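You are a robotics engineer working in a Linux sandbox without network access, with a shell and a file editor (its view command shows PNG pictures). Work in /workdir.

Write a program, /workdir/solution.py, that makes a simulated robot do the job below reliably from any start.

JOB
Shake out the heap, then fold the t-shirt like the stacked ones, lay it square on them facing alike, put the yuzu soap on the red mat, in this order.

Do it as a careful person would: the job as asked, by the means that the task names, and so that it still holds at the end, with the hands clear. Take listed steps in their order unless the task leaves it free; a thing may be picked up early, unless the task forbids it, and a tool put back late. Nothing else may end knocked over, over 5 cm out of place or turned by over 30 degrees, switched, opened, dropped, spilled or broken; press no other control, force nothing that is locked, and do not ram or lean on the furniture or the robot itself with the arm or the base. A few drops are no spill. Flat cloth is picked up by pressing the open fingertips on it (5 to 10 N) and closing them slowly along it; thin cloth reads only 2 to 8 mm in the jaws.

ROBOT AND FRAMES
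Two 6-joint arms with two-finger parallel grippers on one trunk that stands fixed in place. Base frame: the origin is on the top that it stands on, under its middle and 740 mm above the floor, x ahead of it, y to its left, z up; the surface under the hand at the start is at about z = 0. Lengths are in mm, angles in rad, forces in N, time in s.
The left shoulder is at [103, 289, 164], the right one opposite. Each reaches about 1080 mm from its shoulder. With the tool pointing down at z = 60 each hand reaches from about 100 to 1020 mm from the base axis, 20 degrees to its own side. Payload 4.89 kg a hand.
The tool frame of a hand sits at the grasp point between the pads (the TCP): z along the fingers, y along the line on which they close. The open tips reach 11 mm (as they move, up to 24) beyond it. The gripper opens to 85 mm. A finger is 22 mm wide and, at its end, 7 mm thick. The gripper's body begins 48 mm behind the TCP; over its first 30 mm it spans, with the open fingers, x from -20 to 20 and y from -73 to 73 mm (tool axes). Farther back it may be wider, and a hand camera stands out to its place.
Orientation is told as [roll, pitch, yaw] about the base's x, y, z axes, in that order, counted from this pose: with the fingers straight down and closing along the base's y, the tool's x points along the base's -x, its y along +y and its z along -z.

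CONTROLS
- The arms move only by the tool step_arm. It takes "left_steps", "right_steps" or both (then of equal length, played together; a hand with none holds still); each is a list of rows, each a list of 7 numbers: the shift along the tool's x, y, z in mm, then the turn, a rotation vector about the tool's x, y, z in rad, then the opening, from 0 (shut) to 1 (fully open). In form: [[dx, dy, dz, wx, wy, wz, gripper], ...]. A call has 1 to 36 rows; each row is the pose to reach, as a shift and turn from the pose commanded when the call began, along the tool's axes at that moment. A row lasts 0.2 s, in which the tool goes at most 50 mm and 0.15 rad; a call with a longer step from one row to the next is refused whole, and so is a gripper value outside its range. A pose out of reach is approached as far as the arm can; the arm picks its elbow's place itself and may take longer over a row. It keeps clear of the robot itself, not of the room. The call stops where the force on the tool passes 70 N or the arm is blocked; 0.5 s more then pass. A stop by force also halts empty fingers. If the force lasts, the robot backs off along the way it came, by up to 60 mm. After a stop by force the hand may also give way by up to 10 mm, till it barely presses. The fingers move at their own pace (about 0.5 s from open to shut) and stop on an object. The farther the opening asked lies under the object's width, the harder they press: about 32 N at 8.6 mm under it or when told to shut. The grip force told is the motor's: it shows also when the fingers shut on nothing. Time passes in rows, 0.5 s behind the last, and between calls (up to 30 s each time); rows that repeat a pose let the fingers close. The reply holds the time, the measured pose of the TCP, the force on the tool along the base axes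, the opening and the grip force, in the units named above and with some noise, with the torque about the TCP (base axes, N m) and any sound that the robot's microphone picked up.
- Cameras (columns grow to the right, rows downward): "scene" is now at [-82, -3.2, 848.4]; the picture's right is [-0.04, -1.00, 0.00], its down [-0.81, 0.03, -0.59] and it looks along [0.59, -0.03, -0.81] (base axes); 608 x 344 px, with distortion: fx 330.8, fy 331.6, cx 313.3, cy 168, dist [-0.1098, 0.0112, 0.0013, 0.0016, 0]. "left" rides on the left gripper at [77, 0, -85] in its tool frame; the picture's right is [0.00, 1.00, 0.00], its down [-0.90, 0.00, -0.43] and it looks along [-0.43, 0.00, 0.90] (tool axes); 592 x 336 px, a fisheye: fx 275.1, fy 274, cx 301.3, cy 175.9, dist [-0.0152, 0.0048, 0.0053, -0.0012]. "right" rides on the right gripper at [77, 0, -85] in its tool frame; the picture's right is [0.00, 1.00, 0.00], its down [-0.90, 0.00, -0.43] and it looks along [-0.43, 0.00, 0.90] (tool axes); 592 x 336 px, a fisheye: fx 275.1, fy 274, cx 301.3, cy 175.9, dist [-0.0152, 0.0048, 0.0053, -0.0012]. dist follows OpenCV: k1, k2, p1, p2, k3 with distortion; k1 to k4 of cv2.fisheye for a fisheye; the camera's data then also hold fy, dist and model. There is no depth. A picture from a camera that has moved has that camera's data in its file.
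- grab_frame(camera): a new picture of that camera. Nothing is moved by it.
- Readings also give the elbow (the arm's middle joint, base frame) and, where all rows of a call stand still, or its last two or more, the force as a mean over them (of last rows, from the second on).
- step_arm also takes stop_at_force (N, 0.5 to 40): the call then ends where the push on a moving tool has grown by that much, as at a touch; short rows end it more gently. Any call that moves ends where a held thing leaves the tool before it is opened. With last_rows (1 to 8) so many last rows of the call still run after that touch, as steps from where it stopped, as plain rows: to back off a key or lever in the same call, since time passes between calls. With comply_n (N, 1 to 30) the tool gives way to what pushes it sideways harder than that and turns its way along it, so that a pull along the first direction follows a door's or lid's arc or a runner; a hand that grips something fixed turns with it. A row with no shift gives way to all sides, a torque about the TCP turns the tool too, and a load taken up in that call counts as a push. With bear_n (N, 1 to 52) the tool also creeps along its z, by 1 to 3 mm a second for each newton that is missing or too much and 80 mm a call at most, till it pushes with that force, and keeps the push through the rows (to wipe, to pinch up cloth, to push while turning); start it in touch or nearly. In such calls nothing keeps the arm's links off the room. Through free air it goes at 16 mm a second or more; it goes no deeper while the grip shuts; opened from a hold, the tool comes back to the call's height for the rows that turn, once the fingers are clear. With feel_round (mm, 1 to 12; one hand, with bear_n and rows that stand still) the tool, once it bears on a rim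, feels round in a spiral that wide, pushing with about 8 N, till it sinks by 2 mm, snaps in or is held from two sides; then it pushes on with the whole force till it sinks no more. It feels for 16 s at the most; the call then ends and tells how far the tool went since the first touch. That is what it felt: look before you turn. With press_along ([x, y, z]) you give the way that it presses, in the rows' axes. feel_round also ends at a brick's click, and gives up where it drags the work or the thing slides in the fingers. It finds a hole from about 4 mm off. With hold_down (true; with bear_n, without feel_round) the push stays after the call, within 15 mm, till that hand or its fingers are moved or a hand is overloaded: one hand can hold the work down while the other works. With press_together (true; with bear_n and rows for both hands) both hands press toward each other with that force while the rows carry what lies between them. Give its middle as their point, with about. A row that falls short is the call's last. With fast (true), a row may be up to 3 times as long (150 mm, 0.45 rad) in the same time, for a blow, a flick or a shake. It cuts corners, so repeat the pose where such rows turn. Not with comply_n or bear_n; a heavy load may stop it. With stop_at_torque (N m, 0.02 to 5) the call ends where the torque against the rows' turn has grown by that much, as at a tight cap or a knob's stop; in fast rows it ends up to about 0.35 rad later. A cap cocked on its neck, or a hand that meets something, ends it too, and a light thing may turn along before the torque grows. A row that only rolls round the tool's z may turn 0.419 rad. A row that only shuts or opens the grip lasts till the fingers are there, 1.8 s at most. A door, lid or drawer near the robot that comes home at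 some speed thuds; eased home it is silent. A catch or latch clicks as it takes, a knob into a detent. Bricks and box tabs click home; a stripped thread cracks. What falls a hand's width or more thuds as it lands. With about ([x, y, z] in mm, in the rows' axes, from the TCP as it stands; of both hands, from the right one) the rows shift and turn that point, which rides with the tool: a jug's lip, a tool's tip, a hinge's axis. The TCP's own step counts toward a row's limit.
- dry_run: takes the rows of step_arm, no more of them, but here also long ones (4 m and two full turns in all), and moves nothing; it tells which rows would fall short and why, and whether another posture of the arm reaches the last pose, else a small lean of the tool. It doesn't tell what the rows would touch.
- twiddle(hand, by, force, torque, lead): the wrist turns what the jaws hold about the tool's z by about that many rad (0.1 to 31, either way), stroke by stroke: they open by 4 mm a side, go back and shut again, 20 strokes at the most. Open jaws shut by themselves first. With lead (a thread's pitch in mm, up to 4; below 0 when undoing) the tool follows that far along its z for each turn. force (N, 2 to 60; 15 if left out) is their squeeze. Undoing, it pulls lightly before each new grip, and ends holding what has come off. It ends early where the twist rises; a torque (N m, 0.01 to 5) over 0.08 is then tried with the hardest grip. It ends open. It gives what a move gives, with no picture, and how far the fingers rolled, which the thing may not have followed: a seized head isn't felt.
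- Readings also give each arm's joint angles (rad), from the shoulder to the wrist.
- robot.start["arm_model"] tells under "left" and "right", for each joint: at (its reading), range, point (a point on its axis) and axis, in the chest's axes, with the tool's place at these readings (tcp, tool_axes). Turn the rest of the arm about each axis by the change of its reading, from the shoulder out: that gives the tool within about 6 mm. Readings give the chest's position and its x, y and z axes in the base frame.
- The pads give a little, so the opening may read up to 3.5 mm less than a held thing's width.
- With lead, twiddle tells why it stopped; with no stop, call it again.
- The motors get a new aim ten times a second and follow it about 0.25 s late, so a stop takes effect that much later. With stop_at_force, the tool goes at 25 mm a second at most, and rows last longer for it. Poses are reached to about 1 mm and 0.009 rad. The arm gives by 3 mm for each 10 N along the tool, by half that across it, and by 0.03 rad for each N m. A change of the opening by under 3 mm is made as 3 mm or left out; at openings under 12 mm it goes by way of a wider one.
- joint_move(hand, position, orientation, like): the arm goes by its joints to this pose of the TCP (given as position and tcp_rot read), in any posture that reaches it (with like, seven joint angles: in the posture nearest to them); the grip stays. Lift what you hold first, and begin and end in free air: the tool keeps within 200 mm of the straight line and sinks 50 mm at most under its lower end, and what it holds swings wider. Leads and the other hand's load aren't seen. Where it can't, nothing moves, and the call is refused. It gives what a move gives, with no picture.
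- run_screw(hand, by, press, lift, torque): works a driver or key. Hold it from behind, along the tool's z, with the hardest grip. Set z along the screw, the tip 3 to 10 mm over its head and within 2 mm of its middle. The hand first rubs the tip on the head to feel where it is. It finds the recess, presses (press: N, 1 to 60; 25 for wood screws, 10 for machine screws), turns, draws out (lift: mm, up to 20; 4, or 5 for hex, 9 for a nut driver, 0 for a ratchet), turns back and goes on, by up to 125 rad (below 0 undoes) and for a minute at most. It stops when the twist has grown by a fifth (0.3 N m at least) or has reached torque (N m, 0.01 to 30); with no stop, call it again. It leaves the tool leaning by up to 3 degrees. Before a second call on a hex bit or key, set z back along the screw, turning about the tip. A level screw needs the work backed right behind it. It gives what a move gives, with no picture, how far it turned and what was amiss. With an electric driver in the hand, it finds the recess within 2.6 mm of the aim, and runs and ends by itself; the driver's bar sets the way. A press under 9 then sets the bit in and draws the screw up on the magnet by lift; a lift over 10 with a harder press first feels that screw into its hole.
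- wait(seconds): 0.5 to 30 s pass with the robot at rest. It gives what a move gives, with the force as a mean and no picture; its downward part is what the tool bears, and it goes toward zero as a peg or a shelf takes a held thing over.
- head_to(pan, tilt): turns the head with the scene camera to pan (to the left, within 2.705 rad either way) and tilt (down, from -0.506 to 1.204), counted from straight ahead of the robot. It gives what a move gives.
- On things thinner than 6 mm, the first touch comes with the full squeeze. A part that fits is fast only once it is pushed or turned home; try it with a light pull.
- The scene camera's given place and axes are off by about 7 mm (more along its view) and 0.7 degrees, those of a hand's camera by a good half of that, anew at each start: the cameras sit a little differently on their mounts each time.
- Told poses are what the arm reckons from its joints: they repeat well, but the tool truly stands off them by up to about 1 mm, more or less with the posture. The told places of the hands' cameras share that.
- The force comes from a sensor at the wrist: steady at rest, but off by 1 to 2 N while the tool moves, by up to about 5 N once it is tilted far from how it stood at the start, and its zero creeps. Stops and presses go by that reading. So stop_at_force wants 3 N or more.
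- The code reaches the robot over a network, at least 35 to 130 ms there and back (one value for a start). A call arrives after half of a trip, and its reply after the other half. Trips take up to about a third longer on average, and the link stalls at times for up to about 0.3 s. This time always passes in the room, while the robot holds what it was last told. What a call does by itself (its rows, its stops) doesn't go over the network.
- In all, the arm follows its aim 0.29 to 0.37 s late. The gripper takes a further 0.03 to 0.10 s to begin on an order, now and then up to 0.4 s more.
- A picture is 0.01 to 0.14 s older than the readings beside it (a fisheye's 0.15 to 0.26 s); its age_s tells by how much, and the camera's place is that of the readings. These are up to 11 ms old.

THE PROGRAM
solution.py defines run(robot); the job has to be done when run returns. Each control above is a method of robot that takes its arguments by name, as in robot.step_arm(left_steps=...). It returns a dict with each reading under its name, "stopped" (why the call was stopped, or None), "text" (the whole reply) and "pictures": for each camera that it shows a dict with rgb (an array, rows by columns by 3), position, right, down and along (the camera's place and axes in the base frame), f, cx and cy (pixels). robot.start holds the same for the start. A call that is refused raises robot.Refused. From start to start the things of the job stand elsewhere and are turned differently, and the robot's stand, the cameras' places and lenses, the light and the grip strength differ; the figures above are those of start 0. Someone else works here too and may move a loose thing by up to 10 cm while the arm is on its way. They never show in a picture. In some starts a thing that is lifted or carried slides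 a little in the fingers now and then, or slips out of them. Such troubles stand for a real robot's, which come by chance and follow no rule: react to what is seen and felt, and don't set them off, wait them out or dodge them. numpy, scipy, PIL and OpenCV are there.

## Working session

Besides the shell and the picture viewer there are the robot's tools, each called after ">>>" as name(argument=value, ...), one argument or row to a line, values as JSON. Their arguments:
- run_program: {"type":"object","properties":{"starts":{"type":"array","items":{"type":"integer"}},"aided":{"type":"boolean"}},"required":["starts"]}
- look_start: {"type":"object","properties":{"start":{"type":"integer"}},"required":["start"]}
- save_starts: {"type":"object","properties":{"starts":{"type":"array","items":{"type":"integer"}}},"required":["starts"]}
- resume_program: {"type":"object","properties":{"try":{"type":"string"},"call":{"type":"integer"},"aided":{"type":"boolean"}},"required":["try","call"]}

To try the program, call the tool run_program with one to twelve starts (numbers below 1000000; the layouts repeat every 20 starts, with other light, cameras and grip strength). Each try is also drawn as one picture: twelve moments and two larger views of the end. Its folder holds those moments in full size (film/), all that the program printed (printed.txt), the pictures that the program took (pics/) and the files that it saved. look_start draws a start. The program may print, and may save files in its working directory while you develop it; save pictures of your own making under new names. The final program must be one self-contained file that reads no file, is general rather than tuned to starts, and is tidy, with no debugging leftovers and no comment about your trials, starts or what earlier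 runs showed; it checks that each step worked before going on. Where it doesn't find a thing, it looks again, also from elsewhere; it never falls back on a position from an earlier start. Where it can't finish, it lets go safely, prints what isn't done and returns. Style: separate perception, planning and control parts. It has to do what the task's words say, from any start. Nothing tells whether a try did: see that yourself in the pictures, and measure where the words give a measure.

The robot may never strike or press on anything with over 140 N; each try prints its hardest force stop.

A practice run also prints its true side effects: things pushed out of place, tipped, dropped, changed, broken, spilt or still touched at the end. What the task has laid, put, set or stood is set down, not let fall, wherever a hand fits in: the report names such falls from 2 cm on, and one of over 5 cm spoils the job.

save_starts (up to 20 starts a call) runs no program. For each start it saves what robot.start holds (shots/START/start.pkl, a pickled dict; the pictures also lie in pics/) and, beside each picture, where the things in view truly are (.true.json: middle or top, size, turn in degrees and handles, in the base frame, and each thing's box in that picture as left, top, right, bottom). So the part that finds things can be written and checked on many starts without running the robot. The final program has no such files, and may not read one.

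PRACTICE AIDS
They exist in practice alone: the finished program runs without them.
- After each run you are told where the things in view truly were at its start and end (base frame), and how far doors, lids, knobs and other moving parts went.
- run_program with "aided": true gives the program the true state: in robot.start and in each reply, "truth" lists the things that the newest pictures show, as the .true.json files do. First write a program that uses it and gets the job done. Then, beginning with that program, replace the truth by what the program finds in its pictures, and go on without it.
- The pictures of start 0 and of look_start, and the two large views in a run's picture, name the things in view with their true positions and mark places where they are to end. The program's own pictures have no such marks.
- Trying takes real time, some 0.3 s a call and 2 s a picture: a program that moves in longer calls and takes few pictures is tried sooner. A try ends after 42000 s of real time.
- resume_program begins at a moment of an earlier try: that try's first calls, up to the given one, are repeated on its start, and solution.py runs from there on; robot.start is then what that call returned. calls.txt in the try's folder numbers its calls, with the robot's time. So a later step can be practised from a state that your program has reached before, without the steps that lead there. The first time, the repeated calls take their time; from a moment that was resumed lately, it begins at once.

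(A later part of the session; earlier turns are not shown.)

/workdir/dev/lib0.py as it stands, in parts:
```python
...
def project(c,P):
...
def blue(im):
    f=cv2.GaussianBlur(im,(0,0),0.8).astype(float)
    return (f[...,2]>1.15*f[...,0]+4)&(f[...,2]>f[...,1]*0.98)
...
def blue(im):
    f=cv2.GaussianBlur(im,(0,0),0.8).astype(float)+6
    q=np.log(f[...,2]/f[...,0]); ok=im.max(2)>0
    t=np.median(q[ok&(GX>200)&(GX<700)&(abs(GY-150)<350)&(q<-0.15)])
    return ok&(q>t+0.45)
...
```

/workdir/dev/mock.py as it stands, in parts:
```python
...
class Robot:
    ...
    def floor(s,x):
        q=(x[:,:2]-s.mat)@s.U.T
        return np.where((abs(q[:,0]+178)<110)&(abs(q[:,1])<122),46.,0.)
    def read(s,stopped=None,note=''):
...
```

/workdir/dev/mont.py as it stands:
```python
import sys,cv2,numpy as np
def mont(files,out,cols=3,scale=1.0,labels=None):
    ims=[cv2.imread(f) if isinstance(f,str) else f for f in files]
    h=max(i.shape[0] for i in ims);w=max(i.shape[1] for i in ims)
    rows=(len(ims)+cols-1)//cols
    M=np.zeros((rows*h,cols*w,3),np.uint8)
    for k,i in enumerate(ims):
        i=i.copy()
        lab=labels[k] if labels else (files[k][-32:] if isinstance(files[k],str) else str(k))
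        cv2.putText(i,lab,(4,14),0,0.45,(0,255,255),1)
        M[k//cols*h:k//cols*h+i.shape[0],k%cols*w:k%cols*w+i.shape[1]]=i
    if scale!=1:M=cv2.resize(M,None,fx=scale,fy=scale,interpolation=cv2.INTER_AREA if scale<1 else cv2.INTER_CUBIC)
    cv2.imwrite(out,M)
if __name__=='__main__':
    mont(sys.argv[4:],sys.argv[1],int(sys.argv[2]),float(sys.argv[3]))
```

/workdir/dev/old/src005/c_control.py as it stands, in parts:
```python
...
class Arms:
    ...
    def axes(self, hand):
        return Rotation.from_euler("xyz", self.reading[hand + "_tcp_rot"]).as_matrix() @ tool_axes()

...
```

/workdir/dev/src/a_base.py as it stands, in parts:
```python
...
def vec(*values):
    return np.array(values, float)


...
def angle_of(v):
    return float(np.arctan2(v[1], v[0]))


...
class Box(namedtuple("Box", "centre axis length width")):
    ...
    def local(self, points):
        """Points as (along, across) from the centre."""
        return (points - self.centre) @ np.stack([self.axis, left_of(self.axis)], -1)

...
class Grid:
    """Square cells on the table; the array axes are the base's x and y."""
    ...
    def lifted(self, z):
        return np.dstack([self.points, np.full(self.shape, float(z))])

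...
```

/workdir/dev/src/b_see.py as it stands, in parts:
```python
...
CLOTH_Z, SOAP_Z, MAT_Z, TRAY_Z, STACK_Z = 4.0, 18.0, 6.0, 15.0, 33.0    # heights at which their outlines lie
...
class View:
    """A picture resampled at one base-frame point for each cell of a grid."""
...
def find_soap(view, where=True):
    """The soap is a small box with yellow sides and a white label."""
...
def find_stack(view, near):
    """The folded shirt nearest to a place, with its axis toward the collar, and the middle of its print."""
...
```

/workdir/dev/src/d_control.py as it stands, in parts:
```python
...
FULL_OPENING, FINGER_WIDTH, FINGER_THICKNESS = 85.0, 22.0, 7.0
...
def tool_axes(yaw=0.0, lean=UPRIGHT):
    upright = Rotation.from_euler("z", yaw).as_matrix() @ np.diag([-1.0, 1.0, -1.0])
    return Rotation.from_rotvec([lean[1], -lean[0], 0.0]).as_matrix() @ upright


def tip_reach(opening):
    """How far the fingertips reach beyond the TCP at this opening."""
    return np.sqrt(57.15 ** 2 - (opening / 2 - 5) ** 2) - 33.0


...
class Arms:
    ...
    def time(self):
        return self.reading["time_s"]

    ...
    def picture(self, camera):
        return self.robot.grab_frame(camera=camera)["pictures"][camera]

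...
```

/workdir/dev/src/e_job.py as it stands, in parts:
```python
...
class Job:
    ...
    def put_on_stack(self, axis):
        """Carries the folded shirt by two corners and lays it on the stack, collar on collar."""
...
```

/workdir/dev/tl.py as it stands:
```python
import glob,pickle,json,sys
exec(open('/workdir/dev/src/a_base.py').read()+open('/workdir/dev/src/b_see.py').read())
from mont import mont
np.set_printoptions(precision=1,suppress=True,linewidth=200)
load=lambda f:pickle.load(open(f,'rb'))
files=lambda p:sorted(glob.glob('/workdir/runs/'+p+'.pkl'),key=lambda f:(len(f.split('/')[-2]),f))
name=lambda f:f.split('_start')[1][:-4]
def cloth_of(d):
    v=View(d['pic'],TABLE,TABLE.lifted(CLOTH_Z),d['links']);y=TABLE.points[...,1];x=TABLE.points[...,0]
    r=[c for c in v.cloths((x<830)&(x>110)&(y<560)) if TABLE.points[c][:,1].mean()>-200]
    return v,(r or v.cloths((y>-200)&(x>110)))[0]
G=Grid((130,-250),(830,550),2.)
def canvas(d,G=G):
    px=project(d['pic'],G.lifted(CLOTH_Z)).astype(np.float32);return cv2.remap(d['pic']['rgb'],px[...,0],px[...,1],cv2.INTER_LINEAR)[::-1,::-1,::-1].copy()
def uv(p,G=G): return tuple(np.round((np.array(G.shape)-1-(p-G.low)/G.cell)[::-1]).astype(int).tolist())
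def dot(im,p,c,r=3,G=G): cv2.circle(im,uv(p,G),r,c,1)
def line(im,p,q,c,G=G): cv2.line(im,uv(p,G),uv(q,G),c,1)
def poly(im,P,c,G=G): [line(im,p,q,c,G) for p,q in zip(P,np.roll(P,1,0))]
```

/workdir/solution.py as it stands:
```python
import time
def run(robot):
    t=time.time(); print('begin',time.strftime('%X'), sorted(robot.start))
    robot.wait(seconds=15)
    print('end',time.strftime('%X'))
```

View /workdir/dev/a.png

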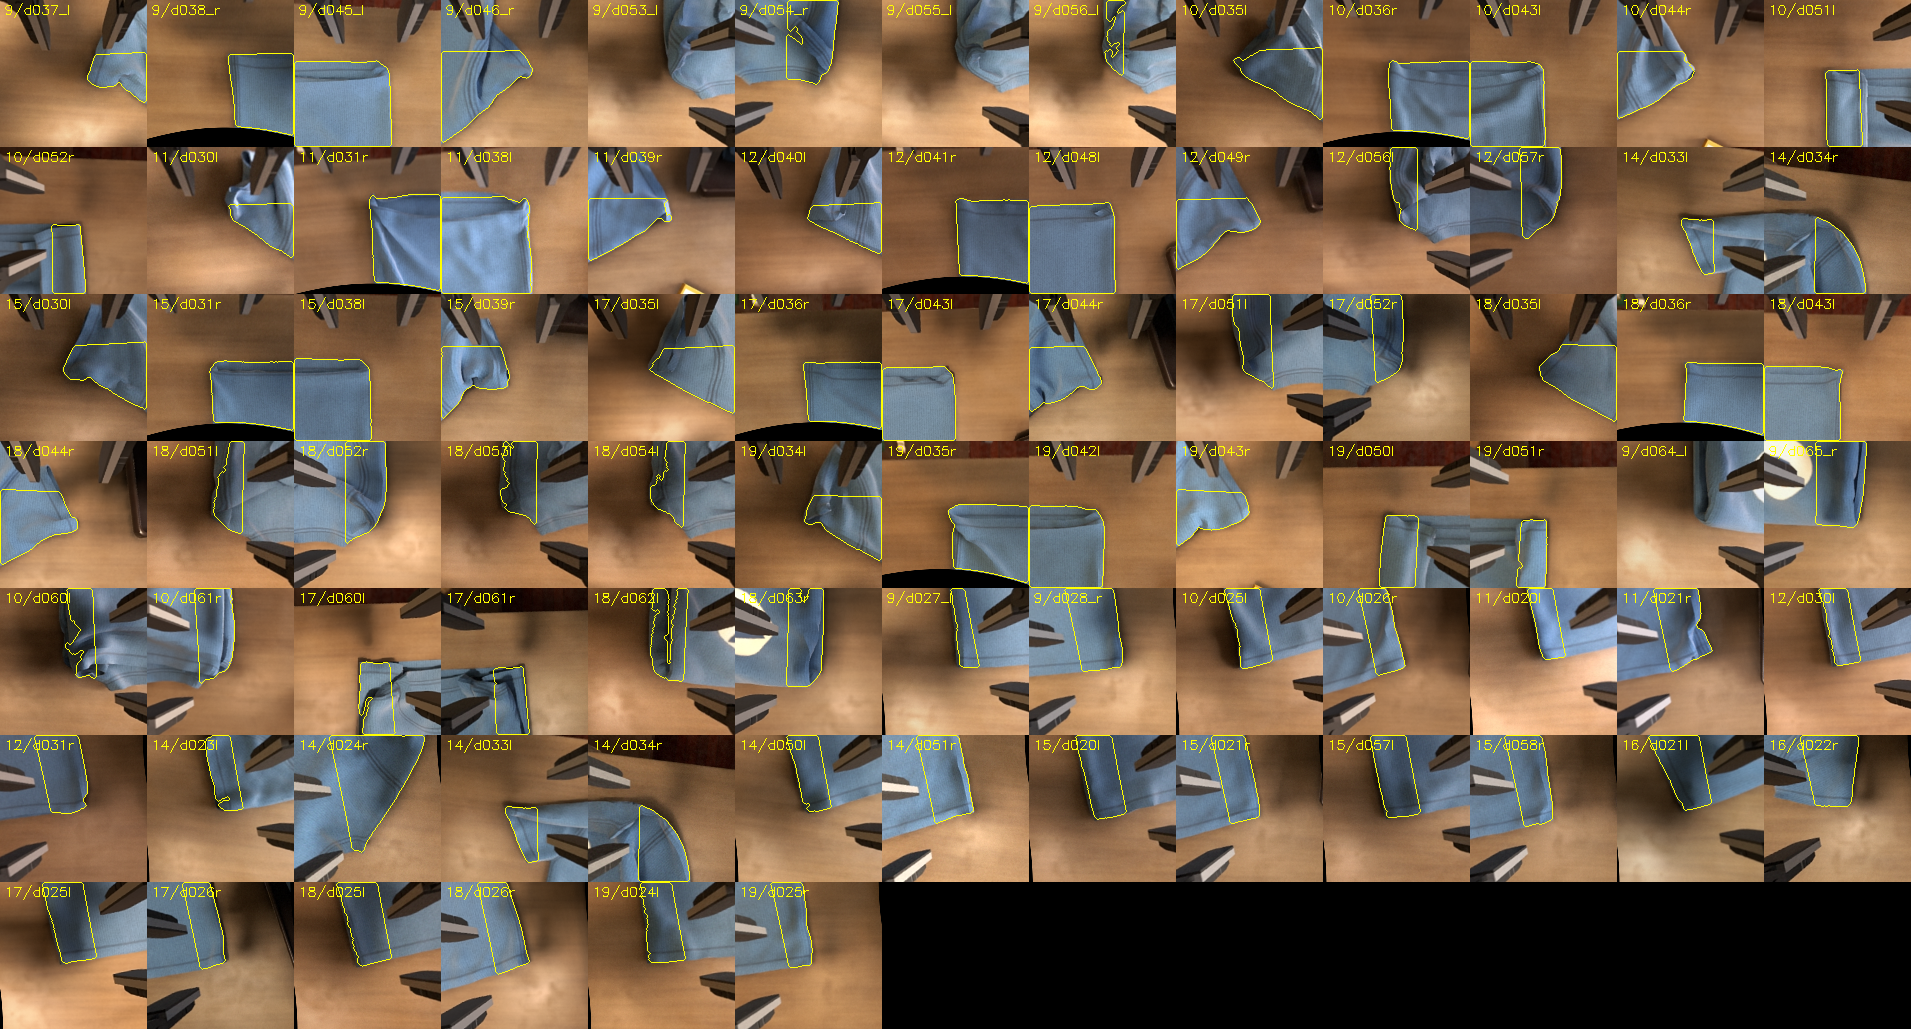

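View /workdir/dev/b.png

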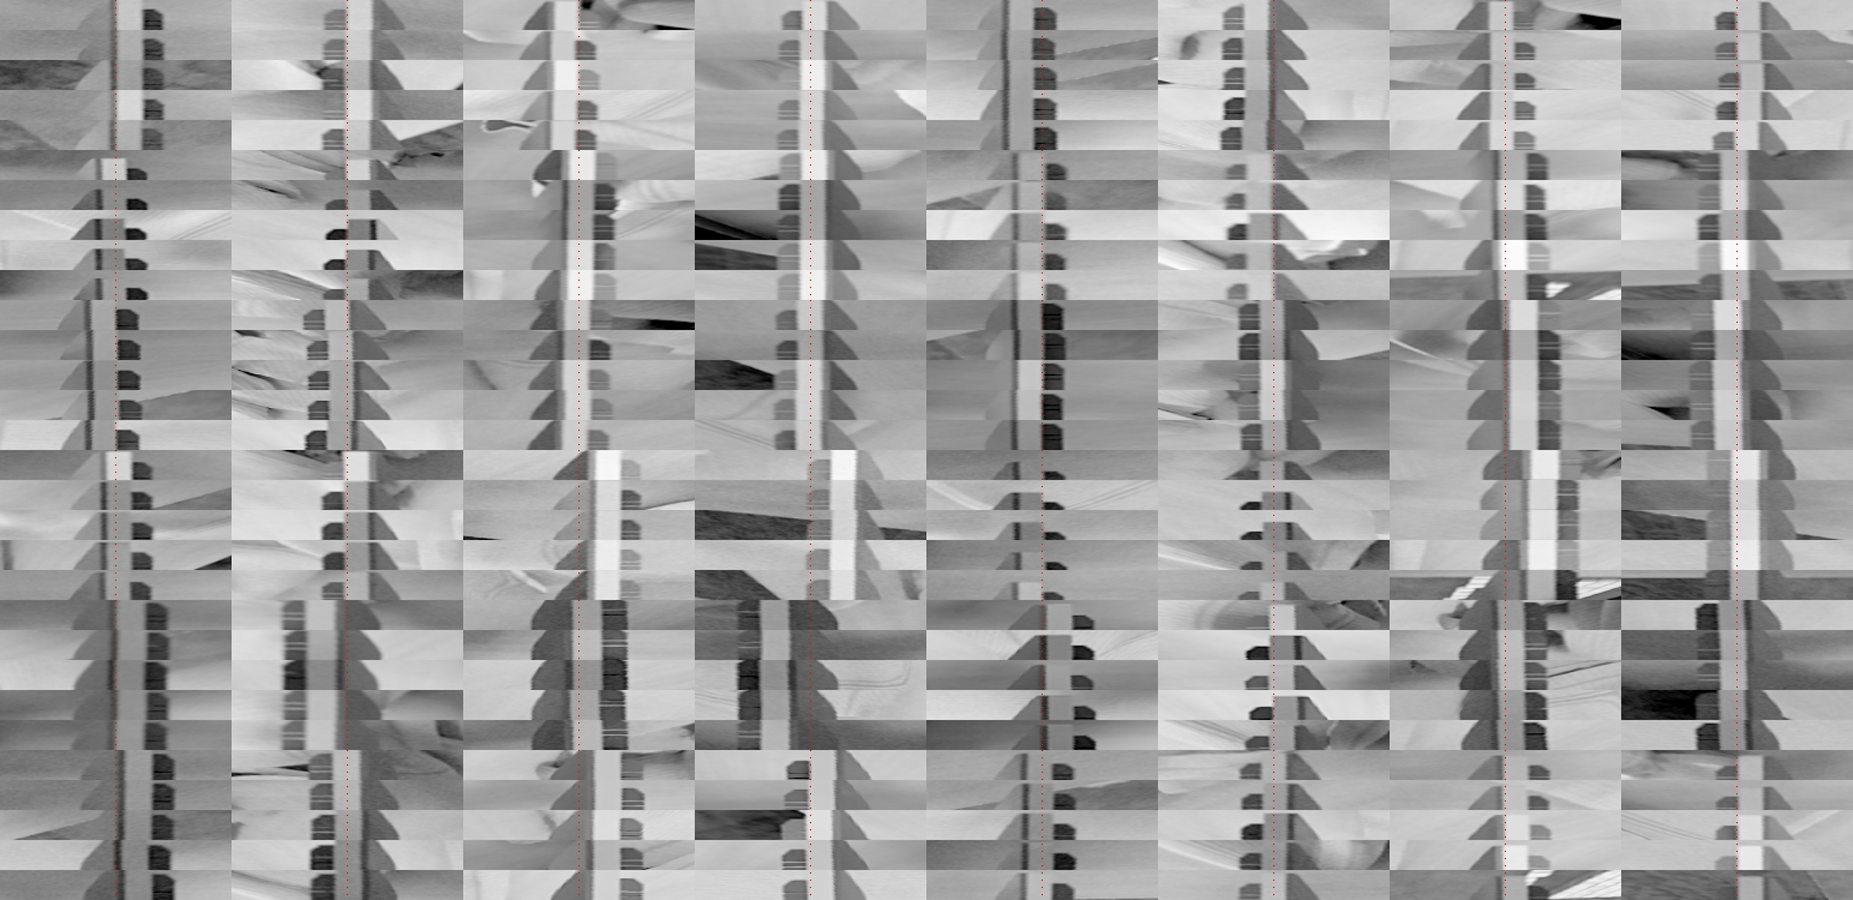

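```bash
cd /workdir/dev; cat > cal.py <<'E'
PAD_LENGTH = 37.0
def camera_error(picture, position, axes, opening):
    """How far a hand's camera sits from its told place, along the tool's axes; it shows in where the fingers appear."""
    inner, end = opening / 2 + 1, tip_reach(opening) - PAD_LENGTH
    probes = [(y + step * dy, z + step * dz, step) for step in (1, -1) for y, z, dy, dz in
              [(inner, end + z, 1, 0) for z in range(3, 34, 5)] + [(inner + 6, end + z, -1, 0) for z in range(3, 22, 5)]
              + [(inner + y, end, 0, 1.5) for y in (1.5, 2.5, 3.5, 4.5)]]
    points, signs = zip(*[(vec(FINGER_WIDTH / 2, side * y, z), sign) for y, z, sign in probes for side in (1, -1)])
    light = np.log(picture["rgb"].sum(-1, dtype=np.float32) + 20)
    errors = np.array(list(np.ndindex(31, 31, 31))) * 0.7 - 10.5
    pixels = project(picture, position + (np.array(points) - errors[:, None]) @ axes.T).astype(np.float32)
    v=cv2.remap(light, pixels[..., 0], pixels[..., 1], cv2.INTER_LINEAR)
    n=len(signs)//2
    sc=np.clip(v[:,:n]-v[:,n:],-0.4,0.4).mean(1)
    w=sc>sc.max()-0.01
    return errors[w].mean(0), sc.max()
E
cat > t11.py <<'E'
from tl import *
import time
exec(open('src/c_plan.py').read()+open('src/d_control.py').read()+open('cal.py').read())
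def pose(r,h): return np.array(r[h+'_position']),Rotation.from_euler('xyz',r[h+'_tcp_rot']).as_matrix()@tool_axes(),r[h+'_gripper_width']
ims=[];labs=[]
for s in range(20):
    st=load(f'../shots/{s}/start.pkl')
    for h in HANDS:
        P=pose(st,h);p=st['pictures'][h];t0=time.time();e,sc=camera_error(p,*P);dt=time.time()-t0
        row=[f'{e} {sc:.2f}']
        for f in files(f'007_start{s}/*soap_{h}')[:2]+files(f'007_start{s}/*pinch_{h}')[:2]:
            d=load(f);e2,s2=camera_error(d['pic'],*pose(d['reading'],h));row.append(f'{e2} {s2:.2f}')
        print(s,h[0],*row)
        y,z=np.meshgrid(np.arange(-65,65,.4),np.arange(25,-45,-.4))
        px=project(p,P[0]+(np.dstack([np.full(y.shape,11.),y,z])-e)@P[1].T).astype(np.float32)
        im=cv2.remap(p['rgb'],px[...,0],px[...,1],cv2.INTER_LINEAR)[...,::-1].copy()
        m=(abs(abs(y)-P[2]/2-4)<3)&(z<11)&(z>11-37);im[ndimage.binary_dilation(m)&~m&((y*2.5+z*2.5).round()%3==0)]=(0,255,0)
        ims.append(im);labs.append(f'{s}{h[0]}')
print(dt);mont(ims,'b.png',6,1,labs)
E
python3 t11.py
```

```text
0 l [-2.2 -1.   5.8] 0.40
0 r [-0.3 -0.2  0.1] 0.40
1 l [ 0.7 -0.1 -1. ] 0.40
1 r [-0.6 -0.9  4.3] 0.40
2 l [2.5 1.8 5.6] 0.40
2 r [ 2.1 -4.4 -0.3] 0.40
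3 l [-2.5 -0.5  3. ] 0.40
3 r [ 0.6 -1.4 -2.6] 0.40
4 l [ 1.4  1.9 -1.1] 0.40
4 r [-1.7 -0.6  2.6] 0.40
5 l [ 2.8  0.6 -1. ] 0.40
5 r [ 2.4  2.3 -2.9] 0.40
6 l [-0.1  3.   3.7] 0.40
6 r [-3.2 -0.5 -3.1] 0.40
7 l [-0.   0.6 -4.8] 0.40
7 r [ 3.5 -1.9 -1.4] 0.40
8 l [-0.9 -3.1  1.5] 0.40 [-1.1 -2.6  1.8] 0.40 [-1.1 -2.1  1.7] 0.40 [-0.4 -2.8  1.4] 0.40 [-0.9 -2.8  1.7] 0.40
8 r [ 4.4  0.9 -4.7] 0.40 [ 4.4  1.  -3.9] 0.40 [ 4.3  1.5 -3.6] 0.40
9 l [ 1.2  4.  -2.6] 0.40 [ 0.9  3.8 -2.6] 0.40 [ 0.5  3.5 -2.6] 0.40 [ 0.5  4.  -1.9] 0.40 [ 0.6  4.2 -1.4] 0.40
9 r [ 4.2 -1.2 -2.3] 0.40 [ 3.7 -0.9 -1.5] 0.40 [ 3.9 -1.2 -2.1] 0.40 [ 4.2 -0.7 -2.7] 0.40 [ 3.9 -1.  -1.4] 0.40
10 l [ 3.5 -1.7  4. ] 0.40 [ 3.7 -1.5  3.9] 0.40 [ 3.  -1.4  4.4] 0.40 [ 3.1 -1.3  4.9] 0.40 [ 2.9 -1.4  5.8] 0.40
10 r [ 0.  -0.8 -4.4] 0.40 [ 0.8 -0.7 -3. ] 0.40 [ 1.  -0.7 -5.1] 0.40 [ 0.6 -0.6 -5. ] 0.40 [-0.  -0.7 -3.3] 0.40
11 l [-0.8  2.3  4.9] 0.40 [-1.1  2.3  5.5] 0.40 [-1.1  2.8  5.6] 0.40 [-1.1  2.2  6.4] 0.40 [-1.5  2.4  6.2] 0.40
11 r [-1.9 -0.4 -1.1] 0.40 [-2.6 -0.6 -0.6] 0.40 [-2.3 -0.4  0.2] 0.40
12 l [ 1.   1.4 -0.4] 0.40 [1.  1.5 0.1] 0.40 [0.3 1.4 0.3] 0.40 [0.3 2.1 0.3] 0.40 [0.7 1.7 0.9] 0.40
12 r [ 0.7 -0.1  0.5] 0.40 [0.8 0.4 0.7] 0.40 [0.5 0.2 1.7] 0.40
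13 l [ 2.9  1.4 -8.8] 0.40 [ 2.7  1.4 -9.3] 0.40 [ 2.8  1.4 -8.1] 0.39 [ 2.4  1.4 -8.4] 0.40 [ 1.4  1.4 -6.7] 0.39
13 r [-5.3 -1.2  1.5] 0.40 [-5.6 -0.8  1.9] 0.40 [-6.  -1.   1.8] 0.40
14 l [ 1.6 -1.7  0.2] 0.40 [ 1.6 -1.5  0.5] 0.40 [ 1.  -1.4  1. ] 0.40 [ 1.4 -1.7  1.1] 0.40 [ 0.6 -1.4  2.3] 0.39
14 r [ 0.5 -7.1 -0.3] 0.40 [ 1.2 -6.5 -0.7] 0.40 [ 0.2 -6.5  0.7] 0.40
15 l [2.5 1.2 7.1] 0.40 [2.8 0.6 7.8] 0.40 [2.4 1.  8.3] 0.40 [1.7 1.3 8.7] 0.40 [1.7 1.4 9.1] 0.40
15 r [-6.6 -4.4 -0.4] 0.40 [-6.1 -4.6 -0.4] 0.40 [-6.7 -4.2  0.2] 0.40
16 l [-8.6  1.2  6.5] 0.40 [-8.3  1.3  5.8] 0.40 [-9.1  0.7  6.3] 0.39 [-8.6  0.9  6.8] 0.40 [-9.   0.7  7.3] 0.40
16 r [-9.6  1.9  4. ] 0.40 [-9.5  2.7  4.3] 0.40 [-9.   2.5  4.4] 0.40
17 l [-1.7 -2.8  8.2] 0.40 [-2.1 -2.8  9.1] 0.40 [-1.8 -2.8  9.1] 0.40 [-2.1 -2.7  8.7] 0.40 [-2.8 -2.8 10.1] 0.40
17 r [-2.1 -0.  -2.9] 0.40 [-2.6 -0.5 -2.1] 0.39 [-2.8 -0.7 -1.8] 0.40 [-3.2  0.  -0.7] 0.40 [-2.   0.  -2.1] 0.39
18 l [-5.  -2.5  3.3] 0.40 [-4.6 -2.6  3.4] 0.40 [-4.5 -2.1  3.8] 0.40 [-5.5 -2.2  4.3] 0.40 [-5.5 -2.2  3.8] 0.40
18 r [-3.9 -4.2  6.2] 0.40 [-3.5 -4.   6.6] 0.40 [-4.  -3.9  6.8] 0.40
19 l [ 0.5 -0.1  2.7] 0.40 [1.  0.2 3. ] 0.40 [0.3 0.  3.1] 0.40 [0.4 0.  3.6] 0.40 [-0.4  0.   4.9] 0.40
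19 r [ 1.4 -2.8  4.5] 0.40 [ 0.7 -2.7  5.5] 0.40 [ 0.8 -2.6  6.6] 0.40
0.11827564239501953
```

```bash
cd /workdir/dev; cat > t12.py <<'E'
from tl import *
exec(open('src/c_plan.py').read()+open('src/d_control.py').read()+open('cal.py').read())
def pose(r,h): return np.array(r[h+'_position']),Rotation.from_euler('xyz',r[h+'_tcp_rot']).as_matrix()@tool_axes(),r[h+'_gripper_width']
A=[];B=[]
for s in range(8,20):
    st=load(f'../shots/{s}/start.pkl');E={h:camera_error(st['pictures'][h],*pose(st,h))[0] for h in HANDS}
    for f in files(f'007_start{s}/*take_soap_*')+files(f'007_start{s}/*put_on_stack.look_at_stack*'):
        d=load(f);h=f[:-4].split('_')[-1];p=d['pic'];q=dict(p,position=np.array(p['position'])+pose(d['reading'],h)[1]@E[h])
        if 'soap' in f:
            c=np.array(d['truth']['yuzu soap']['centre'][:2]);g=Grid(c-150,c+150,1.5)
            r=[find_soap(View(x,g,g.lifted(SOAP_Z))) for x in (p,q)]
            if all(r): A.append([(b.centre-c)@pose(d['reading'],h)[1][:2,:2] for b in r])
        else:
            t=d['truth']['folded blue t-shirt3'];c=np.array(t['centre'][:2]);g=Grid(c-330,c+330,1.5)
            r=[find_stack(View(x,g,g.lifted(STACK_Z)),c) for x in (p,q)]
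            print(s,*[(b.local(c),round(b.length),round(b.width),round(np.degrees(angle_of(b.axis))-t['yaw']-90,1),b.local(e),b.local(e)-b.local(c)) for b,e in r], r[1][0].local(np.array(d['truth']['folded blue t-shirt1']['centre'][:2])))
A=np.array(A);print(A.mean(0),A.std(0))
ims=[];labs=[]
for pat in ['9/d053','9/d055','9/d064','18/d051','18/d053','18/d062','10/d060','17/d060','12/d056','14/d023','11/d021','9/d054']:
    f=files('007_start'+pat+'*')[0];d=load(f);p=d['pic'];h=f[:-4].split('_')[-1];pos=np.array(d['reading'][h+'_position'])
    g=Grid(pos[:2]-110,pos[:2]+110,1.);v=View(p,g,g.lifted(CLOTH_Z))
    ims+=[canvas(d,g),cv2.applyColorMap((np.clip(np.floor(v.blue[::-1,::-1]*10)/10+0.3,0,1.5)*170).astype(np.uint8),cv2.COLORMAP_TURBO)];labs+=[pat,'']
    ims[-1][-8:]=cv2.applyColorMap((np.floor(np.linspace(0,1.5,220)*10)/10*170).astype(np.uint8)[None],cv2.COLORMAP_TURBO)
mont(ims,'a.png',8,1.05,labs)
E
python3 t12.py
```

```text
9 (array([1. , 1.9]), 237, 215, np.float64(-0.1), array([-33.1,   8.1]), array([-34. ,   6.1])) (array([4.9, 3.8]), 238, 216, np.float64(0.2), array([-33.1,   8.9]), array([-38.,   5.])) [ 15.2 -10.3]
10 (array([3.2, 3. ]), 237, 216, np.float64(1.4), array([-32.7,   9.7]), array([-35.9,   6.7])) (array([2.6, 3.7]), 239, 218, np.float64(1.2), array([-33.1,   9.6]), array([-35.7,   5.9])) [12.5 -7.5]
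17 (array([2.4, 7. ]), 238, 217, np.float64(1.0), array([-33.3,   8.8]), array([-35.7,   1.8])) (array([-0.9,  5.8]), 240, 219, np.float64(-0.0), array([-34.1,   7.1]), array([-33.2,   1.3])) [12.3  4.2]
18 (array([9.1, 0.8]), 242, 219, np.float64(1.2), array([-33.6,   9. ]), array([-42.7,   8.2])) (array([6.4, 5. ]), 238, 215, np.float64(1.2), array([-32.8,   8.8]), array([-39.3,   3.8])) [20.2  2. ]
[[-2.5  0.1]
 [-1.9  0.1]] [[3.7 2.4]
 [2.2 2.3]]Traceback (most recent call last):
  File "/workdir/dev/t12.py", line 23, in <module>
    ims[-1][-8:]=cv2.applyColorMap((np.floor(np.linspace(0,1.5,220)*10)/10*170).astype(np.uint8)[None],cv2.COLORMAP_TURBO)
    ~~~~~~~^^^^^
ValueError: could not broadcast input array from shape (1,220,3) into shape (8,221,3)
```

```bash
cd /workdir/dev; sed -i 's/np.linspace(0,1.5,220)/np.linspace(0,1.5,g.shape[1])/' t12.py; python3 t12.py | tail -1
```

```text
 [2.2 2.3]]
```

View /workdir/dev/a.png

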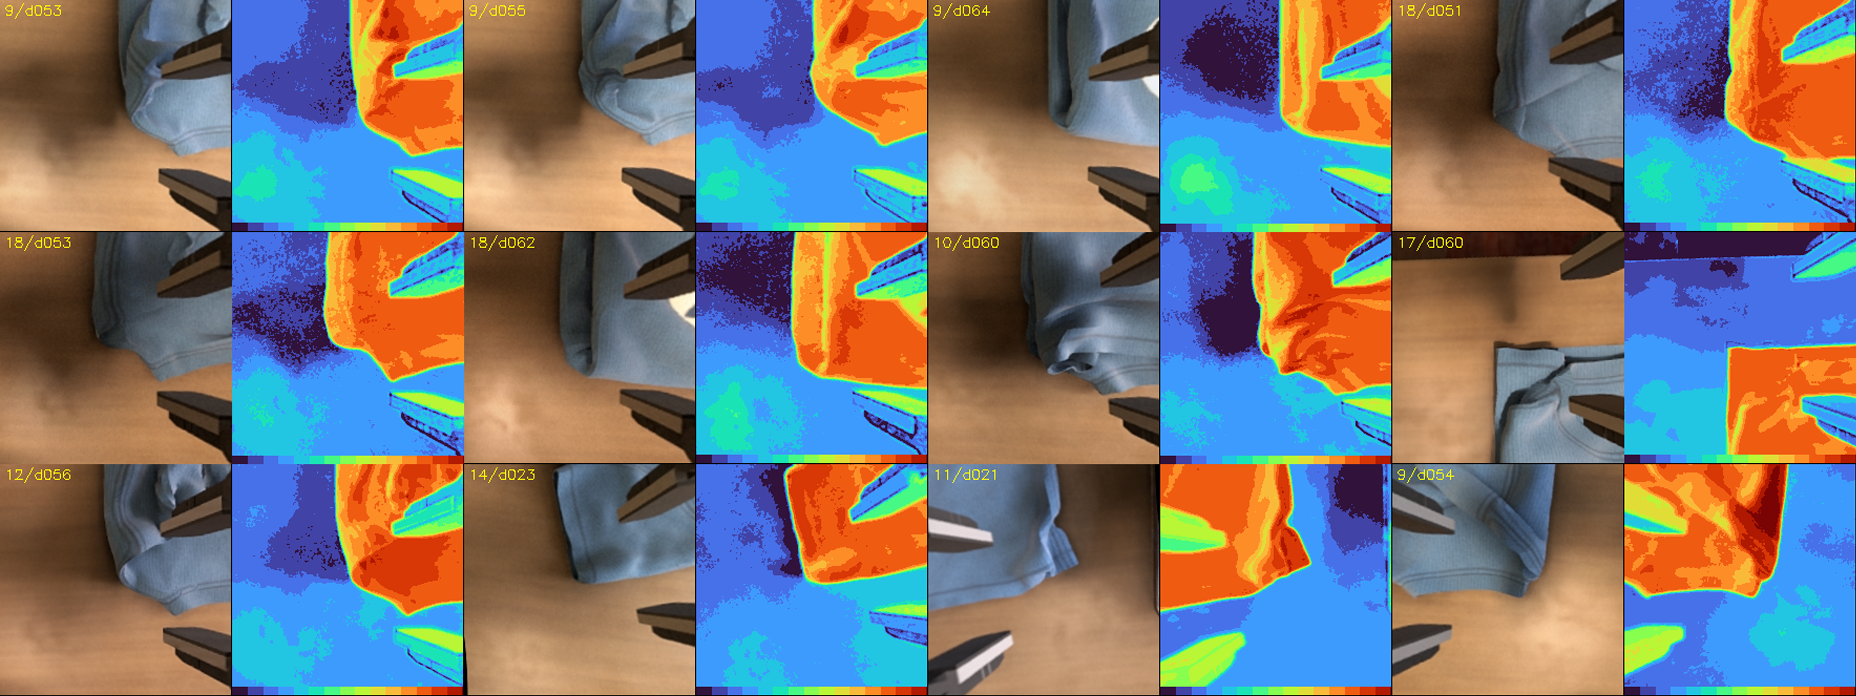

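```bash
cd /workdir/dev; for s in 9 17 18 19; do echo == $s; sed -n '/fold_sides.look_at_shirt_scene/,/fold_in_half.fold.pinch/p' ../runs/007_start$s/log.txt | grep "^= " | cut -c1-150; done; set -f; python3 pv.py a.png 4 0.8 '007_start9/*sides.fold+down_[lr]*' '007_start17/*sides.fold+down_[lr]*' '007_start18/*sides.fold+down_[lr]*' '007_start12/*sides.fold+down_[lr]*'
```

```text
== 9
= measure_body (([438.44 125.71] [-1.   -0.03] 474.35 340.15) 2.50)
= find_neck [201.15 127.04]
= side_pinches {l:([296.18 333.22] [-0.03  1.  ] [-1.   -0.03] 27.00) r:([654.24 278.04] [-0.03  1.  ] [1.   0.03] 27.00)}
= refit [296.18 333.22] -> [ -2.73 -25.83]
= refit [654.24 278.04] -> [  5.83 -18.31]
= side_pinches {l:([661.76  -7.81] [ 0.03 -1.  ] [1.   0.03] 27.00) r:([328.52 -70.53] [ 0.03 -1.  ] [-1.   -0.03] 27.00)}
= refit [661.76  -7.81] -> [  3.26 -28.81]
= refit [328.52 -70.53] -> [-19.11   8.45]
= measure_body (([440.09 137.71] [-1.    0.02] 476.43 207.61) 37.55)
= end_pinches {l:([252.49 219.  ] [-1.    0.02] [0.02 1.  ] 30.00) r:([234.98  68.61] [-1.    0.02] [-0.02 -1.  ] 30.00)}
== 17
= measure_body (([449.27 106.53] [-1.   -0.04] 485.27 342.83) 5.00)
= find_neck [206.64 101.43]
= side_pinches {l:([288.6  300.52] [-0.04  1.  ] [-1.   -0.04] 27.00) r:([671.55 263.35] [-0.04  1.  ] [1.   0.04] 27.00)}
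= refit [288.6  300.52] -> [-13.05  -0.55]
= refit [671.55 263.35] -> [-14.91   1.44]
= side_pinches {l:([681.91 -30.19] [ 0.04 -1.  ] [1.   0.04] 27.00) r:([ 318.21 -115.24] [ 0.04 -1.  ] [-1.   -0.04] 27.00)}
= refit [681.91 -30.19] -> [-14.57   5.44]
= refit [ 318.21 -115.24] -> [-15.67   6.95]
= measure_body (([450.02 107.06] [-1.   -0.05] 487.52 222.84) 4.99)
= end_pinches {l:([249.98 191.13] [-1.   -0.05] [-0.05  1.  ] 30.00) r:([259.99   5.9 ] [-1.   -0.05] [ 0.05 -1.  ] 30.00)}
== 18
= measure_body (([455.62 118.79] [-1.    0.03] 476.03 340.21) 2.63)
= find_neck [217.94 135.01]
= side_pinches {l:([325.95 345.53] [0.03 1.  ] [-1.    0.03] 27.00) r:([681.51 253.02] [0.03 1.  ] [ 1.   -0.03] 27.00)}
= refit [325.95 345.53] -> [-20.49  -1.96]
= refit [681.51 253.02] -> [-16.46  -0.44]
= side_pinches {l:([676.55 -27.84] [-0.03 -1.  ] [ 1.   -0.03] 27.00) r:([ 318.49 -103.21] [-0.03 -1.  ] [-1.    0.03] 27.00)}
= refit [676.55 -27.84] -> [-15.16  -3.54]
= refit [ 318.49 -103.21] -> [-16.04  -2.17]
= measure_body (([456.64 128.53] [-1.    0.01] 477.49 220.04) 10.00)
= end_pinches {l:([272.51 226.5 ] [-1.    0.01] [0.01 1.  ] 30.00) r:([264.99  43.48] [-1.    0.01] [-0.01 -1.  ] 30.00)}
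== 19
= measure_body (([445.81 110.76] [-1.    0.04] 483.85 345.33) 2.50)
= find_neck [203.58 108.35]
= side_pinches {l:([293.54 310.54] [0.04 1.  ] [-1.    0.04] 27.00) r:([676.51 255.52] [0.04 1.  ] [ 1.   -0.04] 27.00)}
= refit [293.54 310.54] -> [-2.49 -0.5 ]
= refit [676.51 255.52] -> [-5.63  4.32]
= side_pinches {l:([671.26 -40.53] [-0.04 -1.  ] [ 1.   -0.04] 27.00) r:([ 300.99 -115.52] [-0.04 -1.  ] [-1.    0.04] 27.00)}
= refit [671.26 -40.53] -> [-10.08   3.92]
= refit [ 300.99 -115.52] -> [-3.98  5.54]
= measure_body (([446.93 103.57] [-1.    0.06] 487.19 227.99) 9.98)
= end_pinches {l:([662.57 187.09] [ 1.   -0.06] [0.06 1.  ] 30.00) r:([662.97  -9.16] [ 1.   -0.06] [-0.06 -1.  ] 30.00)}
```

View /workdir/dev/a.png

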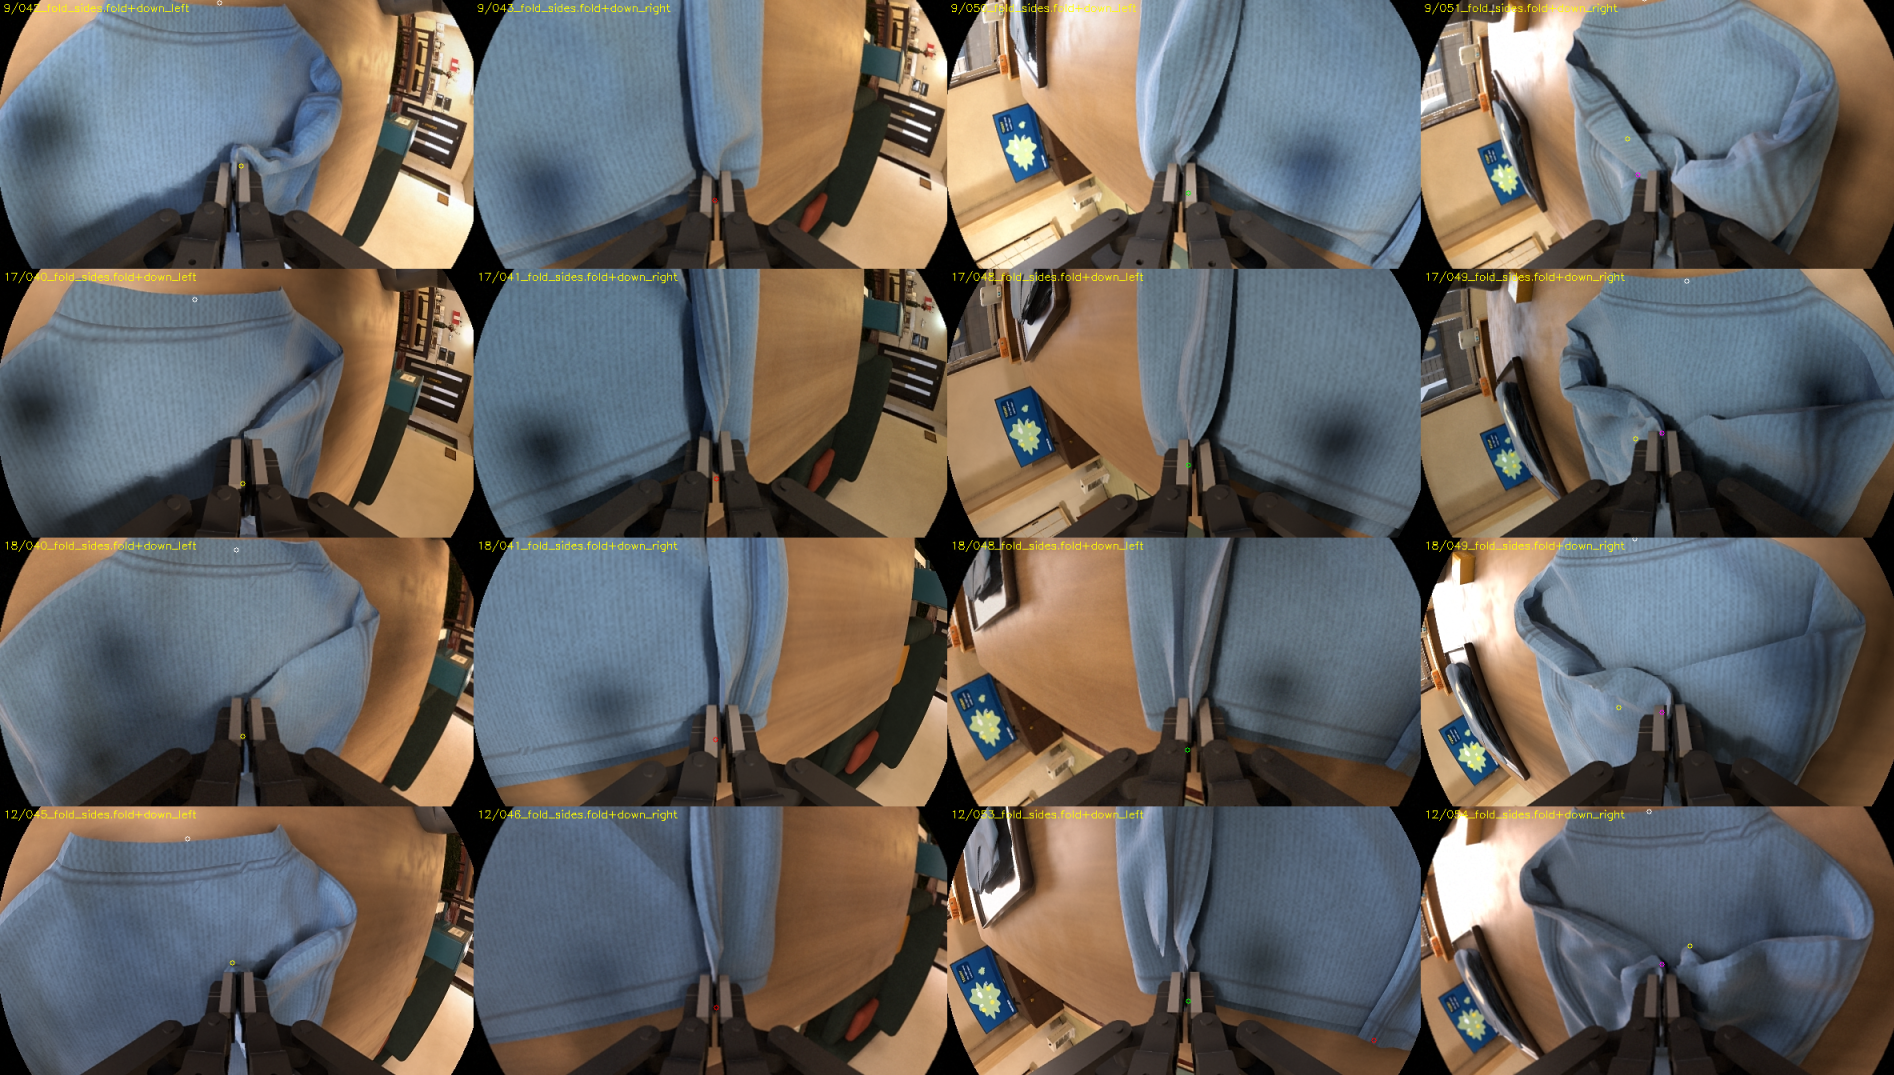

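```bash
cd /workdir; wc -l dev/src/*; cat dev/build.sh
```

```text
  143 dev/src/a_base.py
  179 dev/src/b_see.py
  194 dev/src/c_plan.py
  170 dev/src/d_control.py
  353 dev/src/e_job.py
   66 dev/src/x_dev.py
 1105 total
# build.sh final | build.sh dev 'dict(...)'
cd /workdir
python3 - "$@" <<'P'
import pickle,sys
t=''.join(open('dev/src/'+f+'.py').read() for f in 'a_base b_see c_plan d_control e_job'.split())
if sys.argv[1]=='dev':
    S=[]
    for i in range(20):
        s=pickle.load(open(f'shots/{i}/start.pkl','rb'));S.append(s['left_position']+s['right_position'])
    t+=open('dev/src/x_dev.py').read().replace('%STARTS%',str(S)).replace('%SETTINGS%',sys.argv[2])
open('solution.py','w').write(t)
P
```

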